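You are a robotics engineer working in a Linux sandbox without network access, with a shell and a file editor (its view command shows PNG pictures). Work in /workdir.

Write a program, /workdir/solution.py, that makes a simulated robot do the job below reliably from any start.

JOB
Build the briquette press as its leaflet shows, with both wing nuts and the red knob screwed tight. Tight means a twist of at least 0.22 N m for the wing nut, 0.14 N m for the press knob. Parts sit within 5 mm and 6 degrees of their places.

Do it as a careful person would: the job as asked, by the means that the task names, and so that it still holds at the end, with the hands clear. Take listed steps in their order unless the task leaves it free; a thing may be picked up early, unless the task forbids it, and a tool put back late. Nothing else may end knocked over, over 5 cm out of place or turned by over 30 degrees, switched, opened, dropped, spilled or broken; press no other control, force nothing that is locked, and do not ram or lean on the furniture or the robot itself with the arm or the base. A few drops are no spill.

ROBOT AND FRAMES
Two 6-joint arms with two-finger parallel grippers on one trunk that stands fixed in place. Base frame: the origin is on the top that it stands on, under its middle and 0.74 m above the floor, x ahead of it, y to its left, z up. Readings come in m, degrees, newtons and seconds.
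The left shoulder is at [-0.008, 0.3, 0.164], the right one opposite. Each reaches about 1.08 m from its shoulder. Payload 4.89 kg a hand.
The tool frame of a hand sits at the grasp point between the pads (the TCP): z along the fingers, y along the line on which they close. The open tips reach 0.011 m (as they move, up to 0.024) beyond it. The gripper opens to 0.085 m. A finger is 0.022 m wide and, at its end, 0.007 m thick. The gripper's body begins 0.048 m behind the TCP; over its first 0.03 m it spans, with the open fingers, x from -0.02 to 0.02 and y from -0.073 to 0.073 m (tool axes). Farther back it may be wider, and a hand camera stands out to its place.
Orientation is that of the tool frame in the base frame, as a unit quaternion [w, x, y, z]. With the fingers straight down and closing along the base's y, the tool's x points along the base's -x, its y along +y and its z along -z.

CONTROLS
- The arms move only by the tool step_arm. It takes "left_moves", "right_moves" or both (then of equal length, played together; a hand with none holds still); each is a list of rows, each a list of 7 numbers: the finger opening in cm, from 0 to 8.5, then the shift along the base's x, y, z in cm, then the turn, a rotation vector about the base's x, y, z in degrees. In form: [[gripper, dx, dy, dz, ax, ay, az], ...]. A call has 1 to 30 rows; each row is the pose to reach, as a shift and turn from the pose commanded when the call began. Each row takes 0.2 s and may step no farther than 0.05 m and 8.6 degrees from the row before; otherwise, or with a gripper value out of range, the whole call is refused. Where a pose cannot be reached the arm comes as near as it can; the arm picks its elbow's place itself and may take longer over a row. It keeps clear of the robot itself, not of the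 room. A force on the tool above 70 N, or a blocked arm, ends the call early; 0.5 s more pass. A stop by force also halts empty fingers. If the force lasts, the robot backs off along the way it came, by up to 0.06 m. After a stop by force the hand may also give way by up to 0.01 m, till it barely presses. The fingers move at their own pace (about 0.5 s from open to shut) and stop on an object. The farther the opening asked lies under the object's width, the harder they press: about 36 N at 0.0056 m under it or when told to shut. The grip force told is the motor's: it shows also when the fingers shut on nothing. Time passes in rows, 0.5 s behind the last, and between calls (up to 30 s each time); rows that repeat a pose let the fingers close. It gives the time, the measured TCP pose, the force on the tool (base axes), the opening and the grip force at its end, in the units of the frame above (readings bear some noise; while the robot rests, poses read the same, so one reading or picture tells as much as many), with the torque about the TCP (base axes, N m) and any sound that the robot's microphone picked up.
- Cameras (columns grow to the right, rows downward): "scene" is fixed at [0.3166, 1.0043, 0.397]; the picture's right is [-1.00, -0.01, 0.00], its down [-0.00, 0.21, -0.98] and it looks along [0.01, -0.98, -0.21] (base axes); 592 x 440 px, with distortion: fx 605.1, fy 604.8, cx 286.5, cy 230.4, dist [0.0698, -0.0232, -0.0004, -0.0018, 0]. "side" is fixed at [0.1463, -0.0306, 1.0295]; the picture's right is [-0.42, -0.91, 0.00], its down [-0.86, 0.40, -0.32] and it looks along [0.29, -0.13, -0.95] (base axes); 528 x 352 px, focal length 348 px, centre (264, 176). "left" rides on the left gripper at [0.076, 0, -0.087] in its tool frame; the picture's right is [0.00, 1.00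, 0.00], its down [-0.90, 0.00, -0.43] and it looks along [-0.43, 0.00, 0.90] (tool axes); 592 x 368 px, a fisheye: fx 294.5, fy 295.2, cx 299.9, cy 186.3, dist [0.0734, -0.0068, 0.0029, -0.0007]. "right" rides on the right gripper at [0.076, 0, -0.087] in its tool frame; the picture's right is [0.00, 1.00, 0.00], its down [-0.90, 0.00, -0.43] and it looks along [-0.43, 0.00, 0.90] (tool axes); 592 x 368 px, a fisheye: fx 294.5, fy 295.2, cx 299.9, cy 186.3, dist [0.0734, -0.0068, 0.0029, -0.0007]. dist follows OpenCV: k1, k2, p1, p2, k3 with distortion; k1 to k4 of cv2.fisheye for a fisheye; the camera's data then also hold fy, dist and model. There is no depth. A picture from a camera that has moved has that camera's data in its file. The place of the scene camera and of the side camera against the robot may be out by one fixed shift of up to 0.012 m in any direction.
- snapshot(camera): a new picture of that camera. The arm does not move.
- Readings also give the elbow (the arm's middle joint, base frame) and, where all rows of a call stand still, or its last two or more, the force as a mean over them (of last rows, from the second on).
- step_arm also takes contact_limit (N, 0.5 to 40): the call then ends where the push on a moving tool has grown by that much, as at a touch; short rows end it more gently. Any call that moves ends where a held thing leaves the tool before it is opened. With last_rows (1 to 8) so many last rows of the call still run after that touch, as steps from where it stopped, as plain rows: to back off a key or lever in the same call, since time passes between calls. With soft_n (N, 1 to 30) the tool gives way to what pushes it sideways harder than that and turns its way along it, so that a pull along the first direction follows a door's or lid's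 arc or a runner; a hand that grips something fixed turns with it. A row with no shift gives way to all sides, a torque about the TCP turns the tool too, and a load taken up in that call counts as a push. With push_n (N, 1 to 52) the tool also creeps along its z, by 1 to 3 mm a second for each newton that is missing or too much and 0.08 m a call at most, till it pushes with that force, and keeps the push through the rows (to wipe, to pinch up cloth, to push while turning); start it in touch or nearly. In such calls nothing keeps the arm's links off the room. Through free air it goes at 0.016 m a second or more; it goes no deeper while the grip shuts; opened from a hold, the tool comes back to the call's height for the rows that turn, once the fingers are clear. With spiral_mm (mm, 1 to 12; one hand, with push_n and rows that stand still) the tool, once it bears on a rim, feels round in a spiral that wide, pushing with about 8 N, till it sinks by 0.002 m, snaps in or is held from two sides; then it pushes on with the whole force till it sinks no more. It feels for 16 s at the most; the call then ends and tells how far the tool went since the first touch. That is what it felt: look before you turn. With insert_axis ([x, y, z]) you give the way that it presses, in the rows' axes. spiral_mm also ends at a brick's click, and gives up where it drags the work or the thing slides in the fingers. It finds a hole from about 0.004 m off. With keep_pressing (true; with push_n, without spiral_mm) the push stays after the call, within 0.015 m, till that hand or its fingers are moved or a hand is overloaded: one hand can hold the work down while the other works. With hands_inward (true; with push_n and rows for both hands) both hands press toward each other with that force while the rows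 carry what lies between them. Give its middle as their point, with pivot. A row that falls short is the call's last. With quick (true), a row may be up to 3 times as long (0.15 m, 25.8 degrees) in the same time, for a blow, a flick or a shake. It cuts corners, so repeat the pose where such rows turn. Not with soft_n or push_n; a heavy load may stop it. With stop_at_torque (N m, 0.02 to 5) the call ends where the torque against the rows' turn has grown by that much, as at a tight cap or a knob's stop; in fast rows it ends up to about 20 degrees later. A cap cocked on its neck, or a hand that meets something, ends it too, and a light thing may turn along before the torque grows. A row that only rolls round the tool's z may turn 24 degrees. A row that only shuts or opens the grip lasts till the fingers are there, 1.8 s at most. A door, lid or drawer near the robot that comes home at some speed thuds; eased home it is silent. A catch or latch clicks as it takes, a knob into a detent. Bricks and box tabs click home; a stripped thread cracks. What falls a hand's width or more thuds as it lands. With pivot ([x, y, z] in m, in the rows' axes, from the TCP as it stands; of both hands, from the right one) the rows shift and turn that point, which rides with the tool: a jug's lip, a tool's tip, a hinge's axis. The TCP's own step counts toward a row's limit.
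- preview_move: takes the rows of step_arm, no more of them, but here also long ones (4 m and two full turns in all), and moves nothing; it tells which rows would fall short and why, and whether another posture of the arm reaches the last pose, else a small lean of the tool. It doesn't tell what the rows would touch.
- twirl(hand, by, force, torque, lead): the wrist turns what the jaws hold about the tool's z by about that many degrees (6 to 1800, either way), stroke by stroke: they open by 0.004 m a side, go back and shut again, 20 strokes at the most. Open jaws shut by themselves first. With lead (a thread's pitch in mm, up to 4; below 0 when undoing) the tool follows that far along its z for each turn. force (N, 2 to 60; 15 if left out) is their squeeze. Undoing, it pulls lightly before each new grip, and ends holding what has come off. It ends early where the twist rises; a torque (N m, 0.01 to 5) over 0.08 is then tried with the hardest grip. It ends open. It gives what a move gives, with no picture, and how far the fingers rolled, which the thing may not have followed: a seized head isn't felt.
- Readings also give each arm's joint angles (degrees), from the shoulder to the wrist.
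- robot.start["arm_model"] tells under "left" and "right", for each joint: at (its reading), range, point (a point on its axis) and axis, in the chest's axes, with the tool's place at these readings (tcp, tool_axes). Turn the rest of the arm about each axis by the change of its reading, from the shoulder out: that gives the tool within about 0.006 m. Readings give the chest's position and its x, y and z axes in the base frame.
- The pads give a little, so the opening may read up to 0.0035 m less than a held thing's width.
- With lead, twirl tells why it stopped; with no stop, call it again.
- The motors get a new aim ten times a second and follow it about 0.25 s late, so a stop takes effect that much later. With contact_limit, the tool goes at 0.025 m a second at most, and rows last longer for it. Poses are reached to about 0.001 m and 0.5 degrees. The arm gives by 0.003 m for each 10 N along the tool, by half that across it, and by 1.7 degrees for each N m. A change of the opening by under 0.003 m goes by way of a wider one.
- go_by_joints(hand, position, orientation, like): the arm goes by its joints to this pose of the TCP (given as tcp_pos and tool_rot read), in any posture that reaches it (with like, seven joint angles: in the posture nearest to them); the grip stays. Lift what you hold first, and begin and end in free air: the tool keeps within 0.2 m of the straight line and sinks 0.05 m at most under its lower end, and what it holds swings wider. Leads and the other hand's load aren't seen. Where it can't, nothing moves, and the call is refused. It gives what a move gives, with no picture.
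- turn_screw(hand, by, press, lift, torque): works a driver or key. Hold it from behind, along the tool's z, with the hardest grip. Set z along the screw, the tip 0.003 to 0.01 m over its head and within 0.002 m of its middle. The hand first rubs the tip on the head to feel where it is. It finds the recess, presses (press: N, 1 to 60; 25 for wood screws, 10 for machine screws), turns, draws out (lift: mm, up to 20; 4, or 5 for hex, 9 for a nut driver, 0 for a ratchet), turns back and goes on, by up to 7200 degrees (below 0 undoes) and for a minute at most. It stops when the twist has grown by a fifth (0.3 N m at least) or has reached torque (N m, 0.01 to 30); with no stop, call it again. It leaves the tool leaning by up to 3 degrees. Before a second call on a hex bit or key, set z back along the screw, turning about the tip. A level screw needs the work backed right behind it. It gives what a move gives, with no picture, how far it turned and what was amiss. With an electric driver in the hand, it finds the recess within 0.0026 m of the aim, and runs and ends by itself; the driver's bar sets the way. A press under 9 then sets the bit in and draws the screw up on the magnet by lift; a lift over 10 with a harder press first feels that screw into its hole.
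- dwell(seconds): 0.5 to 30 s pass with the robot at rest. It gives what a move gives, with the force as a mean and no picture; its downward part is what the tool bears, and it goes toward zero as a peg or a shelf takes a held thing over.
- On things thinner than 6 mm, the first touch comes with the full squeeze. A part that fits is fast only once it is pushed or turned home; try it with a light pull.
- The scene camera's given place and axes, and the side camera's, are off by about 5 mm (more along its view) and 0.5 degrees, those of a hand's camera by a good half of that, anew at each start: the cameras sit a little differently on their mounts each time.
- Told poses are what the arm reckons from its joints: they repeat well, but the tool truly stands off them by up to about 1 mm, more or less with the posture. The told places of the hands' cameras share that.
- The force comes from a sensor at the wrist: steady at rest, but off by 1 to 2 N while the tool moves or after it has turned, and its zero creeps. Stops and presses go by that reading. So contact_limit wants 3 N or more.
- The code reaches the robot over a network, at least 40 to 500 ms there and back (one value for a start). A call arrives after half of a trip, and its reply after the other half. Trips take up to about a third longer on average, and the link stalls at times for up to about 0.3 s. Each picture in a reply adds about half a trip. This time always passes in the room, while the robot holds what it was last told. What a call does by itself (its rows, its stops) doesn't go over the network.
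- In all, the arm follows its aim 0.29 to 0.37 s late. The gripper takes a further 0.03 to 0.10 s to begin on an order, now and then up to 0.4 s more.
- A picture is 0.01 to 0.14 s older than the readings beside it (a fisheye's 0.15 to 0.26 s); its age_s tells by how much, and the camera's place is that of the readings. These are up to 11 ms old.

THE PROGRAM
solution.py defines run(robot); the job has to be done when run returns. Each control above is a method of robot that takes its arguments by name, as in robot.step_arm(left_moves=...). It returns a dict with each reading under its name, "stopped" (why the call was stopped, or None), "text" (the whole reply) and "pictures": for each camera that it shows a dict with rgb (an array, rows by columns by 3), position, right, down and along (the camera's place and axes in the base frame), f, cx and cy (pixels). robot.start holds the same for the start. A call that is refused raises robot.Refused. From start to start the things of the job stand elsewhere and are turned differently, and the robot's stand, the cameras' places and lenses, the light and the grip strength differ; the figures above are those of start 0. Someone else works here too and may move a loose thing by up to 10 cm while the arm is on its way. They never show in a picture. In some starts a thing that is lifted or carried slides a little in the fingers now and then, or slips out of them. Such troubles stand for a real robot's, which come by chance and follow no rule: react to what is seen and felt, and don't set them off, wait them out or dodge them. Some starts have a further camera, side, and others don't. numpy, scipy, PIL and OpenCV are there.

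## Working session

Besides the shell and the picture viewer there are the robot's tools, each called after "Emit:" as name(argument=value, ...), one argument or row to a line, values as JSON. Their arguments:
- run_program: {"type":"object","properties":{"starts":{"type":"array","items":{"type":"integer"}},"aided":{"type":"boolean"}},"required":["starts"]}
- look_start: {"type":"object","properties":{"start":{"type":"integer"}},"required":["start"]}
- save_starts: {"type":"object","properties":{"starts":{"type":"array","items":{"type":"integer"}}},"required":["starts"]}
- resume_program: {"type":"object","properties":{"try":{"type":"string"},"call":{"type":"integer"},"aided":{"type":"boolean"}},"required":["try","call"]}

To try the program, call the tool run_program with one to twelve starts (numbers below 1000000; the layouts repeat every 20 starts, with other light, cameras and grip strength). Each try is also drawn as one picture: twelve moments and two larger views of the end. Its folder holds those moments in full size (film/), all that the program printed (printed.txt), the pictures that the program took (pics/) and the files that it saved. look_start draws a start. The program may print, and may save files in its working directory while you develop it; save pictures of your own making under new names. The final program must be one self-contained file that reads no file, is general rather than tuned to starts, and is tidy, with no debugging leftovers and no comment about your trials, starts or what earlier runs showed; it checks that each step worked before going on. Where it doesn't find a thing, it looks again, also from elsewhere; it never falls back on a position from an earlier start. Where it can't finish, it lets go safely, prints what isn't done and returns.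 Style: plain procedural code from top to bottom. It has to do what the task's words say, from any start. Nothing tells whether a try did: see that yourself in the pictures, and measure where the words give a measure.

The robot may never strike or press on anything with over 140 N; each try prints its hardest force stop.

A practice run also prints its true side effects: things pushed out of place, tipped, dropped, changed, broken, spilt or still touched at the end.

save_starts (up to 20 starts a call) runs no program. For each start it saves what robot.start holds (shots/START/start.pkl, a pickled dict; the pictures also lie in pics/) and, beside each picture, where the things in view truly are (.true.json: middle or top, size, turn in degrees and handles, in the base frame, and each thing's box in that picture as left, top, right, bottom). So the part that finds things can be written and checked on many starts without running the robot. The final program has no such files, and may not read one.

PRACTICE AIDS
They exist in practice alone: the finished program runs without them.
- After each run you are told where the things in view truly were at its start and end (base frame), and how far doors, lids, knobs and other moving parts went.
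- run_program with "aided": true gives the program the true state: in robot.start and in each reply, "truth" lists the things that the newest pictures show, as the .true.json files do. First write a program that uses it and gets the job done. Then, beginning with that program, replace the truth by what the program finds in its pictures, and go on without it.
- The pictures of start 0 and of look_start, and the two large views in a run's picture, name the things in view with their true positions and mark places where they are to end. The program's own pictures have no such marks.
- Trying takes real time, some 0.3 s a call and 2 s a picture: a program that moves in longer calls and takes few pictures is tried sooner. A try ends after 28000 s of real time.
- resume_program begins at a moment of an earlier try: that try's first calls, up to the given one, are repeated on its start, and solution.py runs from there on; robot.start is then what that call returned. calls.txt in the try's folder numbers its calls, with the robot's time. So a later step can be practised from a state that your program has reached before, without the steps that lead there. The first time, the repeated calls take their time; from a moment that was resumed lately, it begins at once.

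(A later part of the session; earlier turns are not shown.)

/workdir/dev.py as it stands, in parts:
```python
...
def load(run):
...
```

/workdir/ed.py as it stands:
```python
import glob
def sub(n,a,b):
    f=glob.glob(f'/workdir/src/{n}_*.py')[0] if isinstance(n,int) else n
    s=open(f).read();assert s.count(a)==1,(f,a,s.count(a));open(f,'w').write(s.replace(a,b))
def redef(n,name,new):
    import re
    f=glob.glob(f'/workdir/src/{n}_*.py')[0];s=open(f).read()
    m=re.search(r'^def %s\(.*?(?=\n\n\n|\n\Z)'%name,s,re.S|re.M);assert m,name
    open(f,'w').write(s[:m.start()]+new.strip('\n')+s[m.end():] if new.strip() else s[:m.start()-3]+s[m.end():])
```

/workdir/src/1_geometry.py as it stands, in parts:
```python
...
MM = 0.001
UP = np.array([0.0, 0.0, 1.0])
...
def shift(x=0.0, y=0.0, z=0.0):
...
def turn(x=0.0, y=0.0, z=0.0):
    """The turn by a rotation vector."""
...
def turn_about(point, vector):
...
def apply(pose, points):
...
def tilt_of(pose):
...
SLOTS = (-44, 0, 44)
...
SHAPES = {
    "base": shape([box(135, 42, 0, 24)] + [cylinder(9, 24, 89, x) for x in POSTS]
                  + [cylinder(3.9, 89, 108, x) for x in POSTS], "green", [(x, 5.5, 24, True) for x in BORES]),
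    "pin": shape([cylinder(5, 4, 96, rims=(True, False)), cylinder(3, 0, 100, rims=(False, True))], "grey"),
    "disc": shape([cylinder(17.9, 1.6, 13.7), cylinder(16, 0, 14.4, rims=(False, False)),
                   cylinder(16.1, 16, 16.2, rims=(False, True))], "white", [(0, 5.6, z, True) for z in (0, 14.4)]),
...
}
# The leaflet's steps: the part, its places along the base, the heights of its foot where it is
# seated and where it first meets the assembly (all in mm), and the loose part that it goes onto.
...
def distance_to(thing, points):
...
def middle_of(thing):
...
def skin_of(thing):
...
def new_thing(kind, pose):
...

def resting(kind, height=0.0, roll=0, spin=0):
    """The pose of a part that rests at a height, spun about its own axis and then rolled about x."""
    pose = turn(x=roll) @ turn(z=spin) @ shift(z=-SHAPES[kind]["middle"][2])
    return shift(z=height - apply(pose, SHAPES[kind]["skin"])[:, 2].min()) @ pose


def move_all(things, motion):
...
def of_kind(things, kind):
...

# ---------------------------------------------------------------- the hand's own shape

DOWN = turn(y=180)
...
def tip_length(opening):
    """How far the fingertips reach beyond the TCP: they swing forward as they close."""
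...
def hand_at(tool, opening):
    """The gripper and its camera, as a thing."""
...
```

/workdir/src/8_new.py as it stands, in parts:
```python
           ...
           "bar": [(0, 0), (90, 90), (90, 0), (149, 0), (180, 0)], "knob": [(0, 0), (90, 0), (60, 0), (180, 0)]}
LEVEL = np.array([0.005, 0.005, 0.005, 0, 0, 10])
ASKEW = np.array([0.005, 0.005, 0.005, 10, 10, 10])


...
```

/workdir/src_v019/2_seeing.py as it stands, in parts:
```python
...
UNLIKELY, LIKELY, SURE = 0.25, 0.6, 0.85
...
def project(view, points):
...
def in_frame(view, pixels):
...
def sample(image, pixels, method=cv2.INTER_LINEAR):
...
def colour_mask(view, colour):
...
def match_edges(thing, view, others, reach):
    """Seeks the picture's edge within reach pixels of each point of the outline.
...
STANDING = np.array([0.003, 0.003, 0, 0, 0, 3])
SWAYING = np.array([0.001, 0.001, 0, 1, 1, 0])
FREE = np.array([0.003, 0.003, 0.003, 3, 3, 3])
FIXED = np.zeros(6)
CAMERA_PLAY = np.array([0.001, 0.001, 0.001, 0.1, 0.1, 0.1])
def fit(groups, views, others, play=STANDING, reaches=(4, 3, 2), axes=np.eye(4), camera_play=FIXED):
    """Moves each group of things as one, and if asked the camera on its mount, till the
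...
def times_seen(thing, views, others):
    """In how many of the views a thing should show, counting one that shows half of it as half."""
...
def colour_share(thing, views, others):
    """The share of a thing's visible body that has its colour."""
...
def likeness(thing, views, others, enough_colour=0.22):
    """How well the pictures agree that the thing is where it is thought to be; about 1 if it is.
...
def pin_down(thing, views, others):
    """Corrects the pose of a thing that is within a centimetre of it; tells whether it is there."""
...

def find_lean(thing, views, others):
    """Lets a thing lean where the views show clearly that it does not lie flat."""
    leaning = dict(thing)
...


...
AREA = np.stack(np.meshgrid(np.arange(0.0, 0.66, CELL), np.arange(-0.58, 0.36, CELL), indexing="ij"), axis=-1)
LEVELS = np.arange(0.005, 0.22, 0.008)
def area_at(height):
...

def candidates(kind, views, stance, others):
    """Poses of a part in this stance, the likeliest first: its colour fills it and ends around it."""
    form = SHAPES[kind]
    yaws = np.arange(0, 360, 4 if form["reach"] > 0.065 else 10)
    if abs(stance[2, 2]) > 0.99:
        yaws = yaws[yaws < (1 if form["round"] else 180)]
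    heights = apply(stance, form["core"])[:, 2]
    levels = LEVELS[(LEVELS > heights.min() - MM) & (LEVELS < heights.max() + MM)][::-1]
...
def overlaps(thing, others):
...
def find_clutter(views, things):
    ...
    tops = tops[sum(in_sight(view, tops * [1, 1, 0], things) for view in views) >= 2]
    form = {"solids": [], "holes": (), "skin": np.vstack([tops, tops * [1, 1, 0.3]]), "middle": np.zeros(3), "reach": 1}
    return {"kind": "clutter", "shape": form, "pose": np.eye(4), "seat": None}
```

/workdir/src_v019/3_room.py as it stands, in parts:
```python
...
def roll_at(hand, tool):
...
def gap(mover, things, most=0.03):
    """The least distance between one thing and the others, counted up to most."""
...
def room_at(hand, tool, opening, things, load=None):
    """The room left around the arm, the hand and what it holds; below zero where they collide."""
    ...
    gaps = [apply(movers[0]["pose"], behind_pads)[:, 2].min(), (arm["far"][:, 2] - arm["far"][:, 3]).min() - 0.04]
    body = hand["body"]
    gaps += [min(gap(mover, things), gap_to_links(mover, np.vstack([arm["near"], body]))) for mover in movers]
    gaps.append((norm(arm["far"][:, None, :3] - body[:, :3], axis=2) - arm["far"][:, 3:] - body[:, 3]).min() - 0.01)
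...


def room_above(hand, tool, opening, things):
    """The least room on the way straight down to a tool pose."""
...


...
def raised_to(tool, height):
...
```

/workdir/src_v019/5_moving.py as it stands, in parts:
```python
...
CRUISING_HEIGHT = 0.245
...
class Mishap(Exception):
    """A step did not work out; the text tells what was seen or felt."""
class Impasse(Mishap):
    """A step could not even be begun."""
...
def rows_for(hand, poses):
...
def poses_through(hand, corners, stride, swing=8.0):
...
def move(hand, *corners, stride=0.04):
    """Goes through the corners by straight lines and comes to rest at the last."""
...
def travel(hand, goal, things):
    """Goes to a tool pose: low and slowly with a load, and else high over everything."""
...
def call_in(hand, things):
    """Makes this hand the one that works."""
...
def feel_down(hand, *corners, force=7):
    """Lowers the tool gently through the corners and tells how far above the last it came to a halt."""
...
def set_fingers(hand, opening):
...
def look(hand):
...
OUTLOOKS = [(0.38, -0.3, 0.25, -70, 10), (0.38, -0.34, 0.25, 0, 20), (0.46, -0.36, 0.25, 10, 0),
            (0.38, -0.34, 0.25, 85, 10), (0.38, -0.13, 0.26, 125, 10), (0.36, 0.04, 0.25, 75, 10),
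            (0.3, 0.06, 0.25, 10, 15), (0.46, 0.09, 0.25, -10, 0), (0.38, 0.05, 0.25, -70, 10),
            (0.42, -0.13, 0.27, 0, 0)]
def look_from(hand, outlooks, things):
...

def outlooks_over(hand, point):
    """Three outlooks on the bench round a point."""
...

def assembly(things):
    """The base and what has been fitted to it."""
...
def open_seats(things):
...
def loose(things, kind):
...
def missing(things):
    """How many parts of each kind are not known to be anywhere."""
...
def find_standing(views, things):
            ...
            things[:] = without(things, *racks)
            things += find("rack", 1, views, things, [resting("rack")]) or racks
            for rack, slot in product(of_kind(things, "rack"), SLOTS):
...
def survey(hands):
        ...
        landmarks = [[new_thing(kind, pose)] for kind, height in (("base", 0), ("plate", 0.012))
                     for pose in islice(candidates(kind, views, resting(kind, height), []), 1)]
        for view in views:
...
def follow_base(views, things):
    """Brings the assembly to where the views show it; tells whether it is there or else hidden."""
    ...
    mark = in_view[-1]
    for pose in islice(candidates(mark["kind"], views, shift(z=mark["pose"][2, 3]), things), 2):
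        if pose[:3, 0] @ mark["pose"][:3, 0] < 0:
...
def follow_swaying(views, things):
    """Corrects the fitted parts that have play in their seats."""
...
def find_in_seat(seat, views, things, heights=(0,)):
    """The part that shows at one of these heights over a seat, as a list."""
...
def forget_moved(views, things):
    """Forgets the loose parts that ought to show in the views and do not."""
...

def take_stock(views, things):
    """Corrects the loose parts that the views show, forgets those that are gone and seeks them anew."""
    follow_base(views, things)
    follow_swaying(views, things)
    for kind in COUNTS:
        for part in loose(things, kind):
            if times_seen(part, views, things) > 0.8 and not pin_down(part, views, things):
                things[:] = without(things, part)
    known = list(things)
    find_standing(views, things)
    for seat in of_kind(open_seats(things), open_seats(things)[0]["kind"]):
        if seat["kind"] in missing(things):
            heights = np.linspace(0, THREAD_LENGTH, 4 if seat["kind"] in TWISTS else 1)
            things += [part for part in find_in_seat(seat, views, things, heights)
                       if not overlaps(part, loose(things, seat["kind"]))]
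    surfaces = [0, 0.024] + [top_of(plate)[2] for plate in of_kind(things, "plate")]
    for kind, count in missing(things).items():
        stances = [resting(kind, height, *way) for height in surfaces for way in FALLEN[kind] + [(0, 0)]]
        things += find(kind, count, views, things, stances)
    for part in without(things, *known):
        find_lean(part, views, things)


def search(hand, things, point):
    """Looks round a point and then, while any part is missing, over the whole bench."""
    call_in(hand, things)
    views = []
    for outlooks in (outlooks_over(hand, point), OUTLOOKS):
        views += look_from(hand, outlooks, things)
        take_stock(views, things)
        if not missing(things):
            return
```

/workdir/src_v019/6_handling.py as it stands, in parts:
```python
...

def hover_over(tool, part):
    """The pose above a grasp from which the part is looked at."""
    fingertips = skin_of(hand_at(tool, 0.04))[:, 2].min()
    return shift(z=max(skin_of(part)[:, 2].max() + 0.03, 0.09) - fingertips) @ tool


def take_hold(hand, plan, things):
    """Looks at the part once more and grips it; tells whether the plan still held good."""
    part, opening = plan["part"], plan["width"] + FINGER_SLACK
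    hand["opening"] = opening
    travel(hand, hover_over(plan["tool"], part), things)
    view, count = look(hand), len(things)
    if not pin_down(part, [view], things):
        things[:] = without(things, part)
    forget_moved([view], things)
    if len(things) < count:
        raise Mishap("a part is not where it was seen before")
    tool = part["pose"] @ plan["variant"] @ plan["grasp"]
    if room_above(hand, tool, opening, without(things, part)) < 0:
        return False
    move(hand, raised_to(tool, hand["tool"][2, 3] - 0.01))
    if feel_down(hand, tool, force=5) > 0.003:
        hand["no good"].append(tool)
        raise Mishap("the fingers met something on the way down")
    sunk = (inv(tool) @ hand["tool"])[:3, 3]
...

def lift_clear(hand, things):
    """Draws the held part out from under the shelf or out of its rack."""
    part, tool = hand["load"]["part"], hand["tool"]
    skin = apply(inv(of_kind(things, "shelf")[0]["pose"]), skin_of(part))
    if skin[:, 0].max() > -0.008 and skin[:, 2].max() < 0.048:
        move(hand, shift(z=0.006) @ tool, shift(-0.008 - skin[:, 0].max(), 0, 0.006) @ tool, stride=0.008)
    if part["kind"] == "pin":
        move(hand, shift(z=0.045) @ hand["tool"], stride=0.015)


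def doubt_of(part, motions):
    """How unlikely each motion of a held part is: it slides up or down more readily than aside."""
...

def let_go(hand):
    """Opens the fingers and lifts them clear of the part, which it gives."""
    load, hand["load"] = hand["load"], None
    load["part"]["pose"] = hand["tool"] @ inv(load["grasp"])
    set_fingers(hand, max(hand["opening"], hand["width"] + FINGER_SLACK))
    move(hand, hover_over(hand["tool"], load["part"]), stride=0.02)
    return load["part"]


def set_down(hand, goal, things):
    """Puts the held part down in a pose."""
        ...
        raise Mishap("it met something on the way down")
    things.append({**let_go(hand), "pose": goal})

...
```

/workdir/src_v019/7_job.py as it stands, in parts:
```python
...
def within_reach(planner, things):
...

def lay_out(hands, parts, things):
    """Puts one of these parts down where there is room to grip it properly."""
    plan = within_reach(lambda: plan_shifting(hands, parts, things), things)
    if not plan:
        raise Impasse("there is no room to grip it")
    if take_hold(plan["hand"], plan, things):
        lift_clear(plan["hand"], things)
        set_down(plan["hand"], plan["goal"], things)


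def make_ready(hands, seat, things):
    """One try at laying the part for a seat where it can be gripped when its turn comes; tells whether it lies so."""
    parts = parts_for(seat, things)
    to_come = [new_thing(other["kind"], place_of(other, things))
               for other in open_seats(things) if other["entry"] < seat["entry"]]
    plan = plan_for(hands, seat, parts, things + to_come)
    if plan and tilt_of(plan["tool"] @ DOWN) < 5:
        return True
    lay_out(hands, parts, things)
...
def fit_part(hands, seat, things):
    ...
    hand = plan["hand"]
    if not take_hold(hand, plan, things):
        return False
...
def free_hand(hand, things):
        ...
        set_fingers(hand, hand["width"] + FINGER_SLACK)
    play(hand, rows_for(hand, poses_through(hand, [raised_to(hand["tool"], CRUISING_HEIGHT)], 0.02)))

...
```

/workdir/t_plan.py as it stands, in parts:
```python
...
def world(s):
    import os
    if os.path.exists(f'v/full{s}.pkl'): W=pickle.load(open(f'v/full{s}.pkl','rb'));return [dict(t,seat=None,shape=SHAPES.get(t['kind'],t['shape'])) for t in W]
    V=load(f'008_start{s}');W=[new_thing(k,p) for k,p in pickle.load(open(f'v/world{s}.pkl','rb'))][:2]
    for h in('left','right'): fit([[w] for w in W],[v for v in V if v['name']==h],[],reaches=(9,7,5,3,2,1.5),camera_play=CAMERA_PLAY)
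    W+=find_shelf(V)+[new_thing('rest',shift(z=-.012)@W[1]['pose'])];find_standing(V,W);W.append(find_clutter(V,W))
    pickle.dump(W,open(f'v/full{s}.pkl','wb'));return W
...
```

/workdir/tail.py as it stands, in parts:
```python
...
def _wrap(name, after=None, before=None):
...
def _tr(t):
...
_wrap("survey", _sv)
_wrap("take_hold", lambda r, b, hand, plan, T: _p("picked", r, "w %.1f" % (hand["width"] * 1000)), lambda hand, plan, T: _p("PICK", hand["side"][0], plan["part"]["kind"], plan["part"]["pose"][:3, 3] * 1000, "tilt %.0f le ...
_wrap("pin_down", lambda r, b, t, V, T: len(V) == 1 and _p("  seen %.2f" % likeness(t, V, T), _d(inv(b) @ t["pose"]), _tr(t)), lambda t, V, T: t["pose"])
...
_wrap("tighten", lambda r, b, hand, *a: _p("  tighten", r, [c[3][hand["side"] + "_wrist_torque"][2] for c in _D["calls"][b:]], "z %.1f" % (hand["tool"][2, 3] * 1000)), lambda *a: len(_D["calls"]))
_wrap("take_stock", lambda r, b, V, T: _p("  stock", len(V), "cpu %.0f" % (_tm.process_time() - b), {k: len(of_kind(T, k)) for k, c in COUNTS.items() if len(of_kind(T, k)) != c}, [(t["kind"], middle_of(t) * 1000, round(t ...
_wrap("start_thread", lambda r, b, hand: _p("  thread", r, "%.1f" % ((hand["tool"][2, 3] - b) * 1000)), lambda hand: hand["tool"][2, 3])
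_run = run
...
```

```bash
cd /workdir && rm src/8_new.py && python - <<'E'
from ed import *
redef(2,'find_lean','')
sub(2,'''FREE = np.array([0.003, 0.003, 0.003, 3, 3, 3])
''','''LEVEL = np.array([0.005, 0.005, 0.005, 0, 0, 10])
ASKEW = np.array([0.005, 0.005, 0.005, 10, 10, 10])
''')
sub(1,'''# The leaflet's steps:''','''# The rolls and spins in which a part can rest. Each but the first can be turned into an earlier one in one grip.
STANCES = {"pin": [(0, 0), (90, 0)], "disc": [(0, 0), (90, 0)], "pipe": [(0, 0), (90, 0)], "plate": [(0, 0)],
           "nut": [(0, 0), (90, 0), (117, 0), (180, 0)], "plunger": [(0, 0), (90, 0)],
           "bar": [(0, 0), (90, 90), (90, 0), (180, 0), (149, 0)], "knob": [(0, 0), (90, 0), (180, 0)]}
# The leaflet's steps:''')
open('src/2_seeing.py','a').write('''

# ---------------------------------------------------------------- finding what has fallen

def stray_colour(view, colour, things):
    """A picture that is high in small patches of a colour that no known thing accounts for, and
    low where a part of that colour would show if it were there."""
    covered, known, littered = np.zeros((3, *view["open"].shape), np.float32)
    for thing in things:
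        for solid in thing["shape"]["solids"] if thing["shape"]["colour"] else ():
            hull = cv2.convexHull(project(view, apply(thing["pose"], solid["skin"])).round().astype(np.int32))
            cv2.fillConvexPoly(known if thing["shape"]["colour"] == colour else covered, hull, 1)
    shelf_top = area_at(0.068)[AREA[..., 0] > shelf_edge(things)]
    pixels = project(view, np.vstack([shelf_top, skin_of(of_kind(things, "clutter")[0])]))
    littered[tuple(pixels[in_frame(view, pixels)].astype(int).T[::-1])] = 0.8
    unknown = view["open"] * (1 - cv2.dilate(known, np.ones((5, 5), np.uint8)))
    mask = colour_mask(view, colour)
    stray = mask * (1 - cv2.dilate(littered, np.ones((11, 11), np.uint8))) - (1 - mask) * (1 - 0.6 * covered)
    stray = cv2.GaussianBlur(unknown * stray, (0, 0), 1.5) - cv2.blur(unknown * mask, (101, 101))
    return np.pad(stray[1:-1, 1:-1], 1)


def support(views, points):
    """For each view, its stray colour at these points."""
    return np.array([sample(view["stray"], project(view, points)) for view in views])


def fill_patches(form, views, poses, play, chance):
    """Shuffles poses of a shape's middle about till it covers as much stray colour as it can; gives the best few."""
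    body = form["core"][chance.choice(len(form["core"]), 60)] - form["middle"]
    breadth, scores = inv(np.cov(body.T)), np.full(len(poses), -np.inf)
    for size, kept in ((4, 150), (2, 50), (0.7, 8)):
        for _ in range(25):
            steps = size * play * chance.normal(size=(len(poses), 6)) * chance.random((len(poses), 1))
            tried = poses.copy()
            tried[:, :3, :3] = Rotation.from_rotvec(steps[:, 3:], degrees=True).as_matrix() @ poses[:, :3, :3]
            tried[:, :3, 3] += steps[:, :3]
            points = body @ tried[:, :3, :3].transpose(0, 2, 1)
            tried[:, 2, 3] = np.maximum(tried[:, 2, 3], 1.5 * MM - points[..., 2].min(axis=1))
            eyes = np.array([view["camera"][:3, 3] - tried[:, :3, 3] for view in views])
            eyes = np.einsum("vpi,pij->vpj", eyes, tried[:, :3, :3])
            areas = np.sqrt((eyes @ breadth * eyes).sum(axis=2)) / norm(eyes, axis=2)
            rated = (areas * support(views, points + tried[:, None, :3, 3]).mean(axis=2)).sum(axis=0)
            better = rated > scores
            poses[better], scores[better] = tried[better], rated[better]
        order = np.argsort(-scores)
        cells = np.c_[poses[:, :3, 3] / 0.012, 3 * poses[:, :3, 2], 3 * poses[:, :3, 0] * (not form["round"])].round()
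        best = order[np.sort(np.unique(cells[order], axis=0, return_index=True)[1])[:kept]]
        poses, scores = poses[best], scores[best]
    return poses @ shift(*-form["middle"])


def evidence(part, views, things):
    """How much of a part's outline lies closely on edges, less how much does not."""
    total = 0
    for view in views:
        points, offsets, contrast, _ = match_edges(part, view, things, 3)
        if len(points):
            _, cells, crowds = np.unique(project(view, points) // 4, axis=0, return_inverse=True, return_counts=True)
            total += (np.clip(contrast / 0.06, 0, 1) * np.exp(-offsets ** 2) - 0.35) @ (1 / crowds[cells.ravel()])
    return total * min(1, colour_share(part, views, things) / 0.5) * (not overlaps(part, things))


def settle(kind, pose, play, views, things):
    """A part fitted to the views from this pose on, and laid on the bench if it is close to it."""
    part = new_thing(kind, pose)
    fit([[part]], views, things, play, (7, 5, 3, 2))
    lowest = skin_of(part)[:, 2].min()
    if lowest < 0.004:
        move_all([part], shift(z=-lowest))
        play = play * [1, 1, 0, 0.2, 0.2, 1]
    fit([[part]], views, things, play, (3, 2))
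    return {**part, "evidence": evidence(part, views, things) * (1 if play[3] else 1.15)}


def likeliest(guesses):
    return max(guesses, key=lambda guess: guess["evidence"])


def find_fallen(kind, views, things):
    """A part that is not among the known things, at any height and slant, as a list."""
    form, chance = SHAPES[kind], np.random.default_rng(len(views))
    views = [{**view, "stray": stray_colour(view, form["colour"], things)} for view in views]
    spots = np.vstack([area_at(level)[::2, ::2] for level in LEVELS])
    weights = np.maximum(support(views, spots).sum(axis=0, dtype=float).ravel(), 0.01) ** 4
    spots = chance.choice(spots.reshape(-1, 3), 600, p=weights / weights.sum())
    finalists = [settle(kind, part["pose"], STANDING, views, things) for part in find(kind, 1, views, things)]
    for (roll, spin), play in product(STANCES[kind], (LEVEL, ASKEW)):
        poses = np.array([shift(*spot) @ turn(z=chance.uniform(0, 360)) for spot in spots]) @ turn(x=roll) @ turn(z=spin)
        poses = [*fill_patches(form, views, poses, play, chance), *(part["pose"] for part in finalists[-1:] if play[3])]
        guesses = [settle(kind, pose, play, views, things) for pose in poses]
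        for step in 0.7 * play * chance.normal(size=(8, 6)):
            best = likeliest(guesses)
            kick = shift(*step[:3]) @ turn_about(middle_of(best), step[3:])
            guesses.append(settle(kind, kick @ best["pose"], play, views, things))
        finalists.append(likeliest(guesses))
    part = likeliest(finalists)
    return [part] if part["evidence"] > 8 and likeness(part, views, things) > LIKELY else []
''')
redef(2,'find','''
def find(kind, count, views, others, heights=(0,)):
    """Up to count parts of a kind that stand at one of these heights, apart from the things already known."""
    rated = []
    for height in heights:
        guesses = (new_thing(kind, pose) for pose in candidates(kind, views, height, others))
        for thing in islice((guess for guess in guesses if not overlaps(guess, others)), 30):
            sure = [other for rating, other in rated if rating > SURE]
            if len(sure) == count:
                return sure
            if pin_down(thing, views, others + sure) and not overlaps(thing, sure):
                rated.append((likeness(thing, views, others + sure, enough_colour=0.5), thing))
    found = []
    for rating, thing in sorted(rated, key=lambda entry: -entry[0]):
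        if rating > LIKELY and len(found) < count and not overlaps(thing, others + found):
            found.append(thing)
    return found
''')
sub(2,'''def candidates(kind, views, stance, others):
    """Poses of a part in this stance, the likeliest first: its colour fills it and ends around it."""
    form = SHAPES[kind]
    yaws = np.arange(0, 360, 4 if form["reach"] > 0.065 else 10)
    if abs(stance[2, 2]) > 0.99:
        yaws = yaws[yaws < (1 if form["round"] else 180)]
''','''def candidates(kind, views, height, others):
    """Poses of a part that stands at this height, the likeliest first: its colour fills it and ends around it."""
    form, stance = SHAPES[kind], shift(z=height)
    yaws = np.arange(0, 1 if form["round"] else 180, 4 if form["reach"] > 0.065 else 10)
''')
sub(2,'''    form = {"solids": [], "holes": (), "skin": np.vstack([tops, tops * [1, 1, 0.3]]), "middle": np.zeros(3), "reach": 1}
''','''    skin = np.vstack([tops, tops * [1, 1, 0.3]])
    form = {"solids": [], "colour": None, "holes": (), "skin": skin, "middle": np.zeros(3), "reach": 1}
''')
sub(1,'''def resting(kind, height=0.0, roll=0, spin=0):
    """The pose of a part that rests at a height, spun about its own axis and then rolled about x."""
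    pose = turn(x=roll) @ turn(z=spin) @ shift(z=-SHAPES[kind]["middle"][2])
    return shift(z=height - apply(pose, SHAPES[kind]["skin"])[:, 2].min()) @ pose
''','''def resting(kind, roll, spin):
    """The pose of a part that rests on the bench, spun about its own axis and then rolled about x."""
    pose = turn(x=roll) @ turn(z=spin) @ shift(z=-SHAPES[kind]["middle"][2])
    return shift(z=-apply(pose, SHAPES[kind]["skin"])[:, 2].min()) @ pose
''')
sub(1,'''# ---------------------------------------------------------------- the hand's own shape''','''def shelf_edge(things):
    return of_kind(things, "shelf")[0]["pose"][0, 3]


# ---------------------------------------------------------------- the hand's own shape''')
sub(5,'''find("rack", 1, views, things, [resting("rack")])''','''find("rack", 1, views, things)''')
sub(5,'''candidates(kind, views, resting(kind, height), [])''','''candidates(kind, views, height, [])''')
sub(5,'''views, shift(z=mark["pose"][2, 3]), things)''','''views, mark["pose"][2, 3], things)''')
redef(5,'find_standing','''
def find_pins(views, things):
    """Finds the rack, and the missing pins that stand in it."""
    racks = of_kind(things, "rack")
    things[:] = without(things, *racks)
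    if not any(pin_down(rack, views, things) and likeness(rack, views, things) > SURE for rack in racks):
        racks = find("rack", 1, views, things) or racks
    things += racks
    for rack, slot in product(racks, SLOTS):
        pin = new_thing("pin", rack["pose"] @ shift(slot * MM, 0, 0.005))
        if "pin" in missing(things) and not overlaps(pin, of_kind(things, "pin")) and pin_down(pin, views, things):
            things.append(pin)


def find_standing(views, things):
    """Adds the parts that are missing from the things and stand on the bench or their holders."""
    for kind, count in missing(things).items():
        if kind == "pin":
            find_pins(views, things)
        else:
            things += find(kind, count, views, things, (0.012, 0) if kind == "plate" else (0,))
''')
redef(5,'outlooks_over','''
def outlooks_over(hand, point, rolls=(-120, 0, 120)):
    """Outlooks on a point from all round, one for each roll of the wrist."""
    root, outlooks = hand["root"][:2], []
    for roll in rolls:
        yaw = roll - roll_at(hand, shift(*point) @ DOWN)
        offset = np.clip((point - 0.04 * turn(z=yaw)[:3, 0])[:2], (0.2, -0.48), (0.5, 0.2)) - root
        x, y = root + offset * max(1, 0.33 / norm(offset))
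        outlooks.append((x, y, 0.25, roll - roll_at(hand, shift(x, y) @ DOWN), 0))
    return outlooks
''')
redef(5,'take_stock','''
def take_stock(views, things):
    """Corrects the loose parts that the views show, forgets those that are gone and seeks them anew.
    Gives those that turn up elsewhere than in the rack or a seat."""
    follow_base(views, things)
    follow_swaying(views, things)
    for kind in COUNTS:
        for part in loose(things, kind):
            if times_seen(part, views, things) > 0.8 and not pin_down(part, views, things):
                things[:] = without(things, part)
    if "pin" in missing(things):
        find_pins(views, things)
    for seat in of_kind(open_seats(things), open_seats(things)[0]["kind"]):
        if seat["kind"] in missing(things):
            heights = np.linspace(0, THREAD_LENGTH, 4 if seat["kind"] in TWISTS else 1)
            things += [part for part in find_in_seat(seat, views, things, heights)
                       if not overlaps(part, loose(things, seat["kind"]))]
    known = list(things)
    for kind, count in missing(things).items():
        for _ in range(count):
            things += find_fallen(kind, views, things)
    return without(things, *known)
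''')
redef(5,'search','''
def search(hand, things, point):
    """Looks round a point and then, while any part is missing, over the whole bench.
    A part that turns up counts as found once a closer look finds it too."""
    call_in(hand, things)
    views = []
    for outlooks in (outlooks_over(hand, point), OUTLOOKS):
        views += look_from(hand, outlooks, things)
        for part in take_stock(views, things):
            things[:] = without(things, part)
            closer = look_from(hand, outlooks_over(hand, middle_of(part), (140, 50, -50, -140)), things)
            things += find_fallen(part["kind"], closer, things)
        if not missing(things):
            return
''')
# room
sub(3,'''    body = hand["body"]
''','''    gaps += [skin_of(mover)[:, 2].min() + 0.005 for mover in movers[2:]]
    body = hand["body"]
''')
redef(3,'room_above','''
def backed_off(tool, distance=0.045):
    return tool @ shift(z=-distance)


def room_on_way(hand, tool, opening, things):
    """The least room on the way to a tool pose: down from above, and at last along the fingers."""
    room = np.inf
    for pose in (tool, backed_off(tool, 0.02), backed_off(tool), shift(z=0.035) @ backed_off(tool)):
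        room = min(room, room_at(hand, pose, opening, things))
        if room < 0:
            break
    return room
''')
E
cat > src/4_planning.py <<'E'


# ---------------------------------------------------------------- choosing grips

def grip(width, point, depth, floor=2, spin=0, roll=0, drawback=0):
    """A way to grip a part, in mm: its width there, the gripped point, how far the fingertips reach
    past it, the lowest height on the part that they may reach, and the turn of the closing line
    from y. A grip with a drawback of 6 or more only serves to shift the part on the bench."""
    return {"width": width * MM, "frame": shift(*np.multiply(point, MM)) @ turn(z=spin) @ turn(x=roll),
            "depth": depth * MM, "floor": floor * MM, "drawback": drawback, "firm": drawback < 6}


GRIPS = {
    "pin": [grip(10, (0, 0, 85), 14, 35, spin=90), grip(10, (0, 0, 55), 14, spin=90, drawback=6)],
    "disc": [grip(36, (0, 0, 8), 4.5, spin=90)],
    "pipe": [grip(41, (0, 0, 58), 14, spin=90)],
    "plate": [grip(58, (0, 0, 5), 11, -8)] + [grip(26, (x, 0, 5), 3.5, 0, spin=90, drawback=6) for x in (32, -32)],
    "nut": [grip(18, (0, 0, 8), 5.5, spin=spin, drawback=abs(spin) / 15) for spin in (0, 15, -15)]
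    + [grip(41.5, (0, 0, 19), 8, spin=90 + spin, drawback=6 + abs(spin) / 18) for spin in (0, 18, -18)],
    "plunger": [grip(34, (0, 0, 85), 15, 64, spin=90)] + [grip(34, (0, 0, z), 12, spin=90, drawback=6) for z in (50, 20)],
    "bar": [grip(36, (0, 0, 13), 10)]
    + [grip(8, apply(turn(z=spin), (aside, 0, 28)), 4.5, 23.5, spin, drawback=6 + (spin % 90 > 0) + abs(aside) / 2)
       for spin, aside in product((90, 75, 105, 0), (0, 4, -4))]
    + [grip(width, (x, 0, 11), 9, -99, roll=roll, drawback=12)
       for (width, roll), x in product(((36, 0), (22, 90), (22, -90)), (66, -66))],
    "knob": [grip(42, (0, 0, 24), 14, spin=90), grip(22, (0, 0, 7), 5, spin=90, drawback=6)],
}
COUNTS = {"knob": 1, "plunger": 3, "bar": 1, "disc": 3, "pipe": 3, "nut": 2, "plate": 1, "pin": 3}
REVERSIBLE = ("pin", "disc", "pipe", "plate")
# The twist in N m to which the threaded parts are tightened.
TWISTS = {"nut": 0.38, "knob": 0.24}
PITCH, THREAD_LENGTH = 0.00125, 0.008
PAD_HALF_WIDTH = 0.011
FINGER_SLACK = 0.011
LEAST_ROOM, AMPLE_ROOM = 0.002, 0.01
MOST_LEAN = 66


def alike(kind, pose):
    """The poses in which a part looks the same as in this one."""
    flips = (0, 180) if kind in REVERSIBLE and tilt_of(pose) > 30 else (0,)
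    spins = (0, 180)
    if SHAPES[kind]["round"]:
        spins = np.arange(0, 360, 10) + np.degrees(np.arctan2(pose[2, 1], pose[2, 0]))
    return [pose @ turn(z=spin) @ turn_about(SHAPES[kind]["middle"] * UP, [flip, 0, 0])
            for spin, flip in product(spins, flips)]


def grasp_for(kind, way, lean, poses):
    """The tool's pose on a part for a grip, leaning about the line on which the fingers close, with the
    pads as far on as the surface under the part allows in each of its poses. None where that gives no hold."""
    frame = way["frame"] @ turn(y=lean) @ DOWN
    limits = [(frame, way["floor"])]
    for pose in poses:
        placed = pose @ frame
        if abs(placed[2, 1]) > 0.6 or tilt_of(placed @ DOWN) > MOST_LEAN:
            return None
        ground = apply(pose, SHAPES[kind]["skin"])[:, 2].min()
        limits.append((placed, ground + 1.2 * MM + abs(placed[2, 1]) * (way["width"] / 2 + FINGER_SLACK)))
    across = np.arange(-8, 9) * MM
    past = np.full(len(across), way["depth"])
    for placed, lowest in limits:
        slope, _, upward, height = placed[2]
        if upward < -0.2:
            past = np.minimum(past, (height - lowest + slope * across - PAD_HALF_WIDTH * abs(slope)) / -upward)
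    hold = np.minimum(past, PAD_HALF_WIDTH - abs(across))
    best = (hold - 0.2 * abs(across)).argmax()
    enough = 1.5 * MM if SHAPES[kind]["round"] else -MM
    return frame @ shift(across[best], 0, past[best] - tip_length(way["width"])) if hold[best] > enough else None


def roomiest(hand, options, opening, things):
    """Of options that each have a tool pose and a cost, the cheapest once lack of room is counted."""
    best = None
    for option in sorted(options, key=lambda entry: entry["cost"]):
        if best and option["cost"] >= best["cost"]:
            break
        if any(np.allclose(option["tool"], failed, atol=0.02) for failed in hand["no good"]):
            continue
        room = room_on_way(hand, option["tool"], opening, things)
        cost = option["cost"] + 8 * max(0, 1 - room / AMPLE_ROOM)
        if room > LEAST_ROOM and (not best or cost < best["cost"]):
            best = {**option, "cost": cost}
    return best


def turning_cost(hand, first, second):
    roll = roll_at(hand, second)
    return abs(roll - roll_at(hand, first)) / 150 + abs(roll) / 300


def new_pick(hand, part, tool, width, cost):
    cost += turning_cost(hand, hand["tool"], tool) + 20 * abs(tool[2, 1]) + tilt_of(tool @ DOWN) / 10
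    return {"hand": hand, "part": part, "tool": tool, "width": width, "cost": cost + 2 * hand["parked"]}


def picks(hands, part, things, stance, tilts=(0, MOST_LEAN), firm=False):
    """For each hand, grip and lean that will do to set the part down in this stance with the hand
    between these tilts, the best way to take hold of it, if any."""
    kind, others = part["kind"], without(things, part)
    poses = alike(kind, part["pose"])
    for lean, way in product(range(-180, 180, 10), GRIPS[kind]):
        placed = stance @ way["frame"] @ turn(y=lean)
        if abs(placed[2, 1]) > 0.1 or not tilts[0] <= tilt_of(placed) < tilts[1] or firm > way["firm"]:
            continue
        opening = way["width"] + FINGER_SLACK
        grasps = [(pose, grasp_for(kind, way, lean, [pose, stance])) for pose in poses]
        for hand in hands:
            options = [{**new_pick(hand, part, pose @ grasp, way["width"], way["drawback"]), "grasp": grasp}
                       for pose, grasp in grasps if grasp is not None]
            pick = roomiest(hand, options, opening, others)
            if pick and gap(hand_at(pick["tool"], opening), [part]) > LEAST_ROOM:
                yield pick


def with_placing(pick, goals, things):
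    """The pick, completed by the best of these poses for the part, each given with a cost."""
    hand = pick["hand"]
    options = [{"goal": goal, "tool": goal @ pick["grasp"], "cost": cost} for cost, goal in goals]
    for option in options:
        option["cost"] += (turning_cost(hand, pick["tool"], option["tool"]) + tilt_of(option["tool"] @ DOWN) ** 2 / 600
                           + 10 * norm((option["tool"] - pick["tool"])[:2, 3]))
    placing = roomiest(hand, options, pick["width"] + FINGER_SLACK, without(things, pick["part"]))
    return placing and {**pick, "goal": placing["goal"], "cost": pick["cost"] + placing["cost"]}


def cheapest(plans):
    return min(filter(None, plans), key=lambda plan: plan["cost"], default=None)


def plan_fitting(hands, parts, place, things):
    """The best way to take one of these parts straight to a place on the assembly."""
    kind = parts[0]["kind"]
    goals = [(0, place @ turn(z=spin)) for spin in range(0, 360, 180 if kind in ("plate", "bar") else 10)]
    for tilts in [(0, 5)] if kind in TWISTS else [(0, 5), (5, 35), (35, MOST_LEAN)]:
        plan = cheapest(with_placing(pick, goals, things) for part in parts
                        for pick in picks(hands, part, things, np.eye(4), tilts, firm=True))
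        if plan:
            return plan
    return None


def clearances(part, poses, things):
    """For each pose of the part, how far points on it are from all else, seen from above."""
    points = np.array([apply(pose, part["shape"]["skin"][::5]) for pose in poses])
    others = without(things, part, *of_kind(things, "shelf"))
    nearest = cKDTree(np.vstack([skin_of(thing)[:, :2] for thing in others]))
    return np.min([nearest.query(points[..., :2], distance_upper_bound=0.06)[0], shelf_edge(things) - 0.03 - points[..., 0],
                   distance_to(of_kind(things, "base")[0], points * [1, 1, 0]) - 0.03], axis=0)


def free_places(hands, part, stance, things):
    """Poses, each with a cost, in which the part could rest on bare bench with room around it."""
    poses = [shift(*spot) @ turn(z=yaw) @ stance
             for spot, yaw in product(AREA[48:-40:8, 64:-56:8].reshape(-1, 2), range(0, 360, 30))
             if min(norm(spot - hand["root"][:2]) for hand in hands) > 0.28]
    rooms = clearances(part, poses, things).min(axis=1)
    places = [(100 * max(0, 0.05 - room), pose) for room, pose in zip(rooms, poses) if room > min(0.022, rooms.max() / 2)]
    return sorted(places, key=lambda place: place[0] + 10 * norm((place[1] - part["pose"])[:2, 3]))[:500]


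def can_be_righted(hands, part, pose, stances, things):
    """Whether the part, once in this pose, could be turned into one of these stances."""
    there = {**part, "pose": pose}
    return any(any(picks(hands, there, without(things, part), stance, (35, 45))) for stance in stances)


def plan_shifting(hands, parts, things):
    """The best way to put one of these parts down in a free place: upright, or else so that it can be righted."""
    kind = parts[0]["kind"]
    stances = [resting(kind, *way) for way in STANCES[kind]]
    for index, part in product(range(kind == "pin", len(stances)), parts):
        if index and tilt_of(part["pose"]) < 20:
            continue
        best_first = sorted(picks(hands, part, things, stances[index]), key=lambda pick: pick["cost"])
        places = free_places(hands, part, stances[index], things) if best_first else []
        if index:
            places = list(islice((place for place in places
                                  if can_be_righted(hands, part, place[1], stances[:index], things)), 20))
        plan = cheapest(islice(filter(None, (with_placing(pick, places, things) for pick in best_first)), 4))
        if plan:
            return plan
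    return None


def ways_out(part, things):
    """Free shifts along the bench that give a hemmed-in part more room, the best first."""
    axis, others = part["pose"][:3, 2], without(things, part)
    tightest, ways = min(gap(part, others), 0) - 0.002, []
    for angle in np.degrees(np.arctan2(axis[1], axis[0])) + np.arange(0, 360, 15):
        steps = np.arange(0, 0.125, 0.01)[:, None] * turn(z=angle)[:3, 0]
        poses = [shift(*step) @ part["pose"] for step in steps]
        free = np.cumprod([gap({**part, "pose": pose}, others) > tightest and pose[1, 3] > -0.46 for pose in poses])
        rooms = np.minimum(clearances(part, poses, things), 0.04).mean(axis=1)
        rolls_away = SHAPES[part["kind"]]["round"] and abs(np.cross(axis, steps[1])[2]) > 0.003
        gains = free * (rooms - rooms[0] - 0.05 * norm(steps, axis=1)) * (0.2 if rolls_away else 1)
        ways.append((gains.max(), steps[gains.argmax()]))
    return [way for gain, way in sorted(ways, key=lambda entry: -entry[0]) if gain > 0]


def plan_dragging(hands, part, things):
    """The best way to draw a part towards free bench, with the shut fingertips pressed on top of it."""
    skin = skin_of(part)
    neighbours = cKDTree(skin[:, :2]).query_ball_point(skin[:, :2], 0.012)
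    crests = skin[[point[2] > skin[near, 2].max() - MM for point, near in zip(skin, neighbours)]]
    crests = crests[np.unique((crests[:, :2] / 0.015).round(), axis=0, return_index=True)[1]]
    presses = [turn(z=yaw) @ turn(y=lean) @ shift(-PAD_HALF_WIDTH * np.sign(lean), 0, tip_length(0)) @ DOWN
               for yaw, lean in product(range(0, 360, 30), (0, 20, -20, 40, -40))]
    for way in ways_out(part, things)[:4]:
        swept = [{**thing, "pose": shift(*-share * way) @ thing["pose"]}
                 for thing in without(things, part) for share in np.linspace(0, 1, 4)]
        plans = []
        for hand in hands:
            options = [new_pick(hand, part, shift(*crest) @ press, 0, 100 * norm((crest - middle_of(part))[:2]))
                       for crest, press in product(crests, presses)]
            plans.append(roomiest(hand, options, 0, swept))
        plan = cheapest(plans)
        if plan:
            return {**plan, "grasp": inv(part["pose"]) @ plan["tool"], "goal": shift(*way) @ part["pose"]}
    return None
E
python - <<'E'
from ed import *
redef(6,'hover_over','''
def hover_over(tool, part):
    """The pose above a grasp from which the part is looked at."""
    fingertips = skin_of(hand_at(backed_off(tool), 0.04))[:, 2].min()
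    return shift(z=max(skin_of(part)[:, 2].max() + 0.03, 0.09, fingertips) - fingertips) @ backed_off(tool)


def reach_for(plan, opening, things):
    """Looks at the part once more and comes up to it; gives the tool's pose at the part, if there is still room."""
    hand, part = plan["hand"], plan["part"]
    on_part, hand["opening"] = inv(part["pose"]) @ plan["tool"], opening
    travel(hand, hover_over(plan["tool"], part), things)
    view, count = look(hand), len(things)
    if not pin_down(part, [view], things):
        things[:] = without(things, part)
    forget_moved([view], things)
    if len(things) < count:
        raise Mishap("a part is not where it was seen before")
    tool = part["pose"] @ on_part
    if room_on_way(hand, tool, opening, without(things, part)) < 0:
        return None
    move(hand, raised_to(backed_off(tool), hand["tool"][2, 3] - 0.01))
    return tool
''')
redef(6,'take_hold','''
def take_hold(plan, things):
    """Grips the part; tells whether the plan still held good."""
    hand, part = plan["hand"], plan["part"]
    tool = reach_for(plan, plan["width"] + FINGER_SLACK, things)
    if tool is None:
        return False
    things[:] = without(things, part)
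    if feel_down(hand, backed_off(tool), tool, force=5) > 0.003:
        hand["no good"].append(tool)
        raise Mishap("the fingers met something on the way down")
    sunk = (inv(tool) @ hand["tool"])[:3, 3]
    set_fingers(hand, 0)
    if abs(hand["width"] - plan["width"]) > 0.004:
        raise Mishap("the fingers did not close on it")
    hand["load"] = {"part": part, "grasp": plan["grasp"] @ shift(sunk[0], 0, sunk[2]), "knocks": 0,
                    "width": hand["width"], "taken from": tool @ inv(plan["grasp"])}
    return True


def drag(plan, things):
    """Draws the part along the bench under the fingertips; tells whether the plan still held good."""
    hand, part = plan["hand"], plan["part"]
    way = plan["goal"] @ inv(part["pose"])
    tool = reach_for(plan, 0, things)
    if tool is None:
        return False
    things[:] = without(things, part)
    if feel_down(hand, backed_off(tool), tool, shift(z=-0.006) @ tool, force=4) > 0.014:
        hand["no good"].append(tool)
        raise Mishap("the fingers met something on the way down")
    play(hand, rows_for(hand, poses_through(hand, [way @ hand["tool"]], 0.005)), push_n=5)
    move(hand, backed_off(hand["tool"]), stride=0.01)
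    return True
''')
redef(6,'lift_clear','''
def lift_clear(hand, things):
    """Draws the held part out from under the shelf or out of its rack."""
    part, tool = hand["load"]["part"], hand["tool"]
    skin = np.vstack([skin_of(part), skin_of(hand_at(tool, hand["width"]))])
    beneath = skin[skin[:, 2] < 0.06, 0].max(initial=0) + 0.008 - shelf_edge(things)
    if beneath > 0 and skin_of(part)[:, 2].max() < 0.048:
        move(hand, shift(z=0.004) @ tool, shift(-beneath, 0, 0.004) @ tool, stride=0.008)
    if part["kind"] == "pin":
        move(hand, shift(z=0.045) @ hand["tool"], stride=0.015)
''')
redef(6,'let_go','''
def let_go(hand):
    """Opens the fingers and draws them clear of the part."""
    load, hand["load"] = hand["load"], None
    load["part"]["pose"] = hand["tool"] @ inv(load["grasp"])
    set_fingers(hand, max(hand["opening"], hand["width"] + FINGER_SLACK))
    move(hand, backed_off(hand["tool"], 0.039), hover_over(hand["tool"], load["part"]), stride=0.02)
''')
sub(6,'''    things.append({**let_go(hand), "pose": goal})''','''    let_go(hand)''')
redef(7,'lay_out','''
def lay_out(hands, parts, things):
    """Brings one of these parts a step nearer to standing where there is room to grip it properly."""
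    plan = within_reach(lambda: plan_shifting(hands, parts, things) or plan_dragging(hands, parts[0], things), things)
    if not plan:
        raise Impasse("there is no room to grip it")
    hand, part, gripped = plan["hand"], {**plan["part"], "pose": plan["goal"]}, plan["width"] > 0
    stood = tilt_of(plan["part"]["pose"]) < 3
    if not (take_hold(plan, things) if gripped else drag(plan, things)):
        return
    if gripped:
        lift_clear(hand, things)
        set_down(hand, plan["goal"], things)
    if gripped and stood:
        things.append(part)
    else:
        search(hands[1], things, middle_of(part))
''')
sub(7,'''    if not take_hold(hand, plan, things):''','''    if not take_hold(plan, things):''')
sub(7,'''    play(hand, rows_for(hand, poses_through(hand, [raised_to(hand["tool"], CRUISING_HEIGHT)], 0.02)))''','''    clear = backed_off(hand["tool"])
    play(hand, rows_for(hand, poses_through(hand, [clear, raised_to(clear, CRUISING_HEIGHT)], 0.02)))''')
sub('tail.py','''_wrap("take_hold", lambda r, b, hand, plan, T: _p("picked", r, "w %.1f" % (hand["width"] * 1000)), lambda hand, plan, T: _p("PICK", hand["side"][0], plan["part"]["kind"], plan["part"]["pose"][:3, 3] * 1000, "tilt %.0f lean %.0f cost %.1f w %.0f" % (tilt_of(plan["part"]["pose"]), tilt_of(plan["tool"] @ DOWN), plan["cost"], plan["width"] * 1000)))''',
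'''_wrap("take_hold", lambda r, b, plan, T: _p("picked", r, "w %.1f" % (plan["hand"]["width"] * 1000)))
_wrap("reach_for", None, lambda plan, o, T: _p("PICK", plan["hand"]["side"][0], plan["part"]["kind"], (middle_of(plan["part"]) * 1000).round(), "tilt %.0f lean %.0f cost %.1f w %.0f" % (tilt_of(plan["part"]["pose"]), tilt_of(plan["tool"] @ DOWN), plan["cost"], plan["width"] * 1000), "->", (middle_of({**plan["part"], "pose": plan["goal"]}) * 1000).round(), "%.0f/%.0f" % (tilt_of(plan["goal"]), tilt_of(plan["goal"] @ plan["grasp"] @ DOWN))))
_wrap("find_fallen", lambda r, b, kind, V, T: _p("  fallen", kind, len(V), "cpu %.0f" % (_tm.process_time() - b), *[x for t in r for x in ((middle_of(t) * 1000).round(), "tilt %.0f e %.0f lk %.2f" % (tilt_of(t["pose"]), t["evidence"], likeness(t, V, T)), _tr(t))]), lambda *a: _tm.process_time())''')
s=open('tail.py').read();a=s.index('_wrap("take_stock"');b=s.index('_wrap("start_thread"');open('tail.py','w').write(s[:a]+s[b:])
sub('t_plan.py',"shape=SHAPES.get(t['kind'],t['shape']))","shape=SHAPES.get(t['kind'],dict(t['shape'],colour=None)))")
E
export OMP_NUM_THREADS=1 OPENBLAS_NUM_THREADS=1; python t_plan.py 0 1 2 3 4 5 6 7 8 9 > v/o1.txt 2>&1 & python t_plan.py 10 11 12 13 14 15 16 17 18 19 > v/o2.txt 2>&1; wait; cat v/o1.txt v/o2.txt | cut -c1-260
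```

```text
Traceback (most recent call last):
  File "/workdir/t_plan.py", line 24, in <module>
    W=world(s);hand=new_hands(R);hand[0]['parked']=True;o=[];t0=time.process_time()
  File "/workdir/t_plan.py", line 7, in world
    V=load(f'008_start{s}');W=[new_thing(k,p) for k,p in pickle.load(open(f'v/world{s}.pkl','rb'))][:2]
  File "/workdir/dev.py", line 10, in load
    for t,h,r in pickle.load(open(f'runs/{run}/shots.pkl','rb')):
                             ~~~~^^^^^^^^^^^^^^^^^^^^^^^^^^^^^^
FileNotFoundError: [Errno 2] No such file or directory: 'runs/008_start0/shots.pkl'
Traceback (most recent call last):
  File "/workdir/t_plan.py", line 24, in <module>
    W=world(s);hand=new_hands(R);hand[0]['parked']=True;o=[];t0=time.process_time()
  File "/workdir/t_plan.py", line 7, in world
    V=load(f'008_start{s}');W=[new_thing(k,p) for k,p in pickle.load(open(f'v/world{s}.pkl','rb'))][:2]
  File "/workdir/dev.py", line 10, in load
    for t,h,r in pickle.load(open(f'runs/{run}/shots.pkl','rb')):
                             ~~~~^^^^^^^^^^^^^^^^^^^^^^^^^^^^^^
FileNotFoundError: [Errno 2] No such file or directory: 'runs/008_start10/shots.pkl'
```

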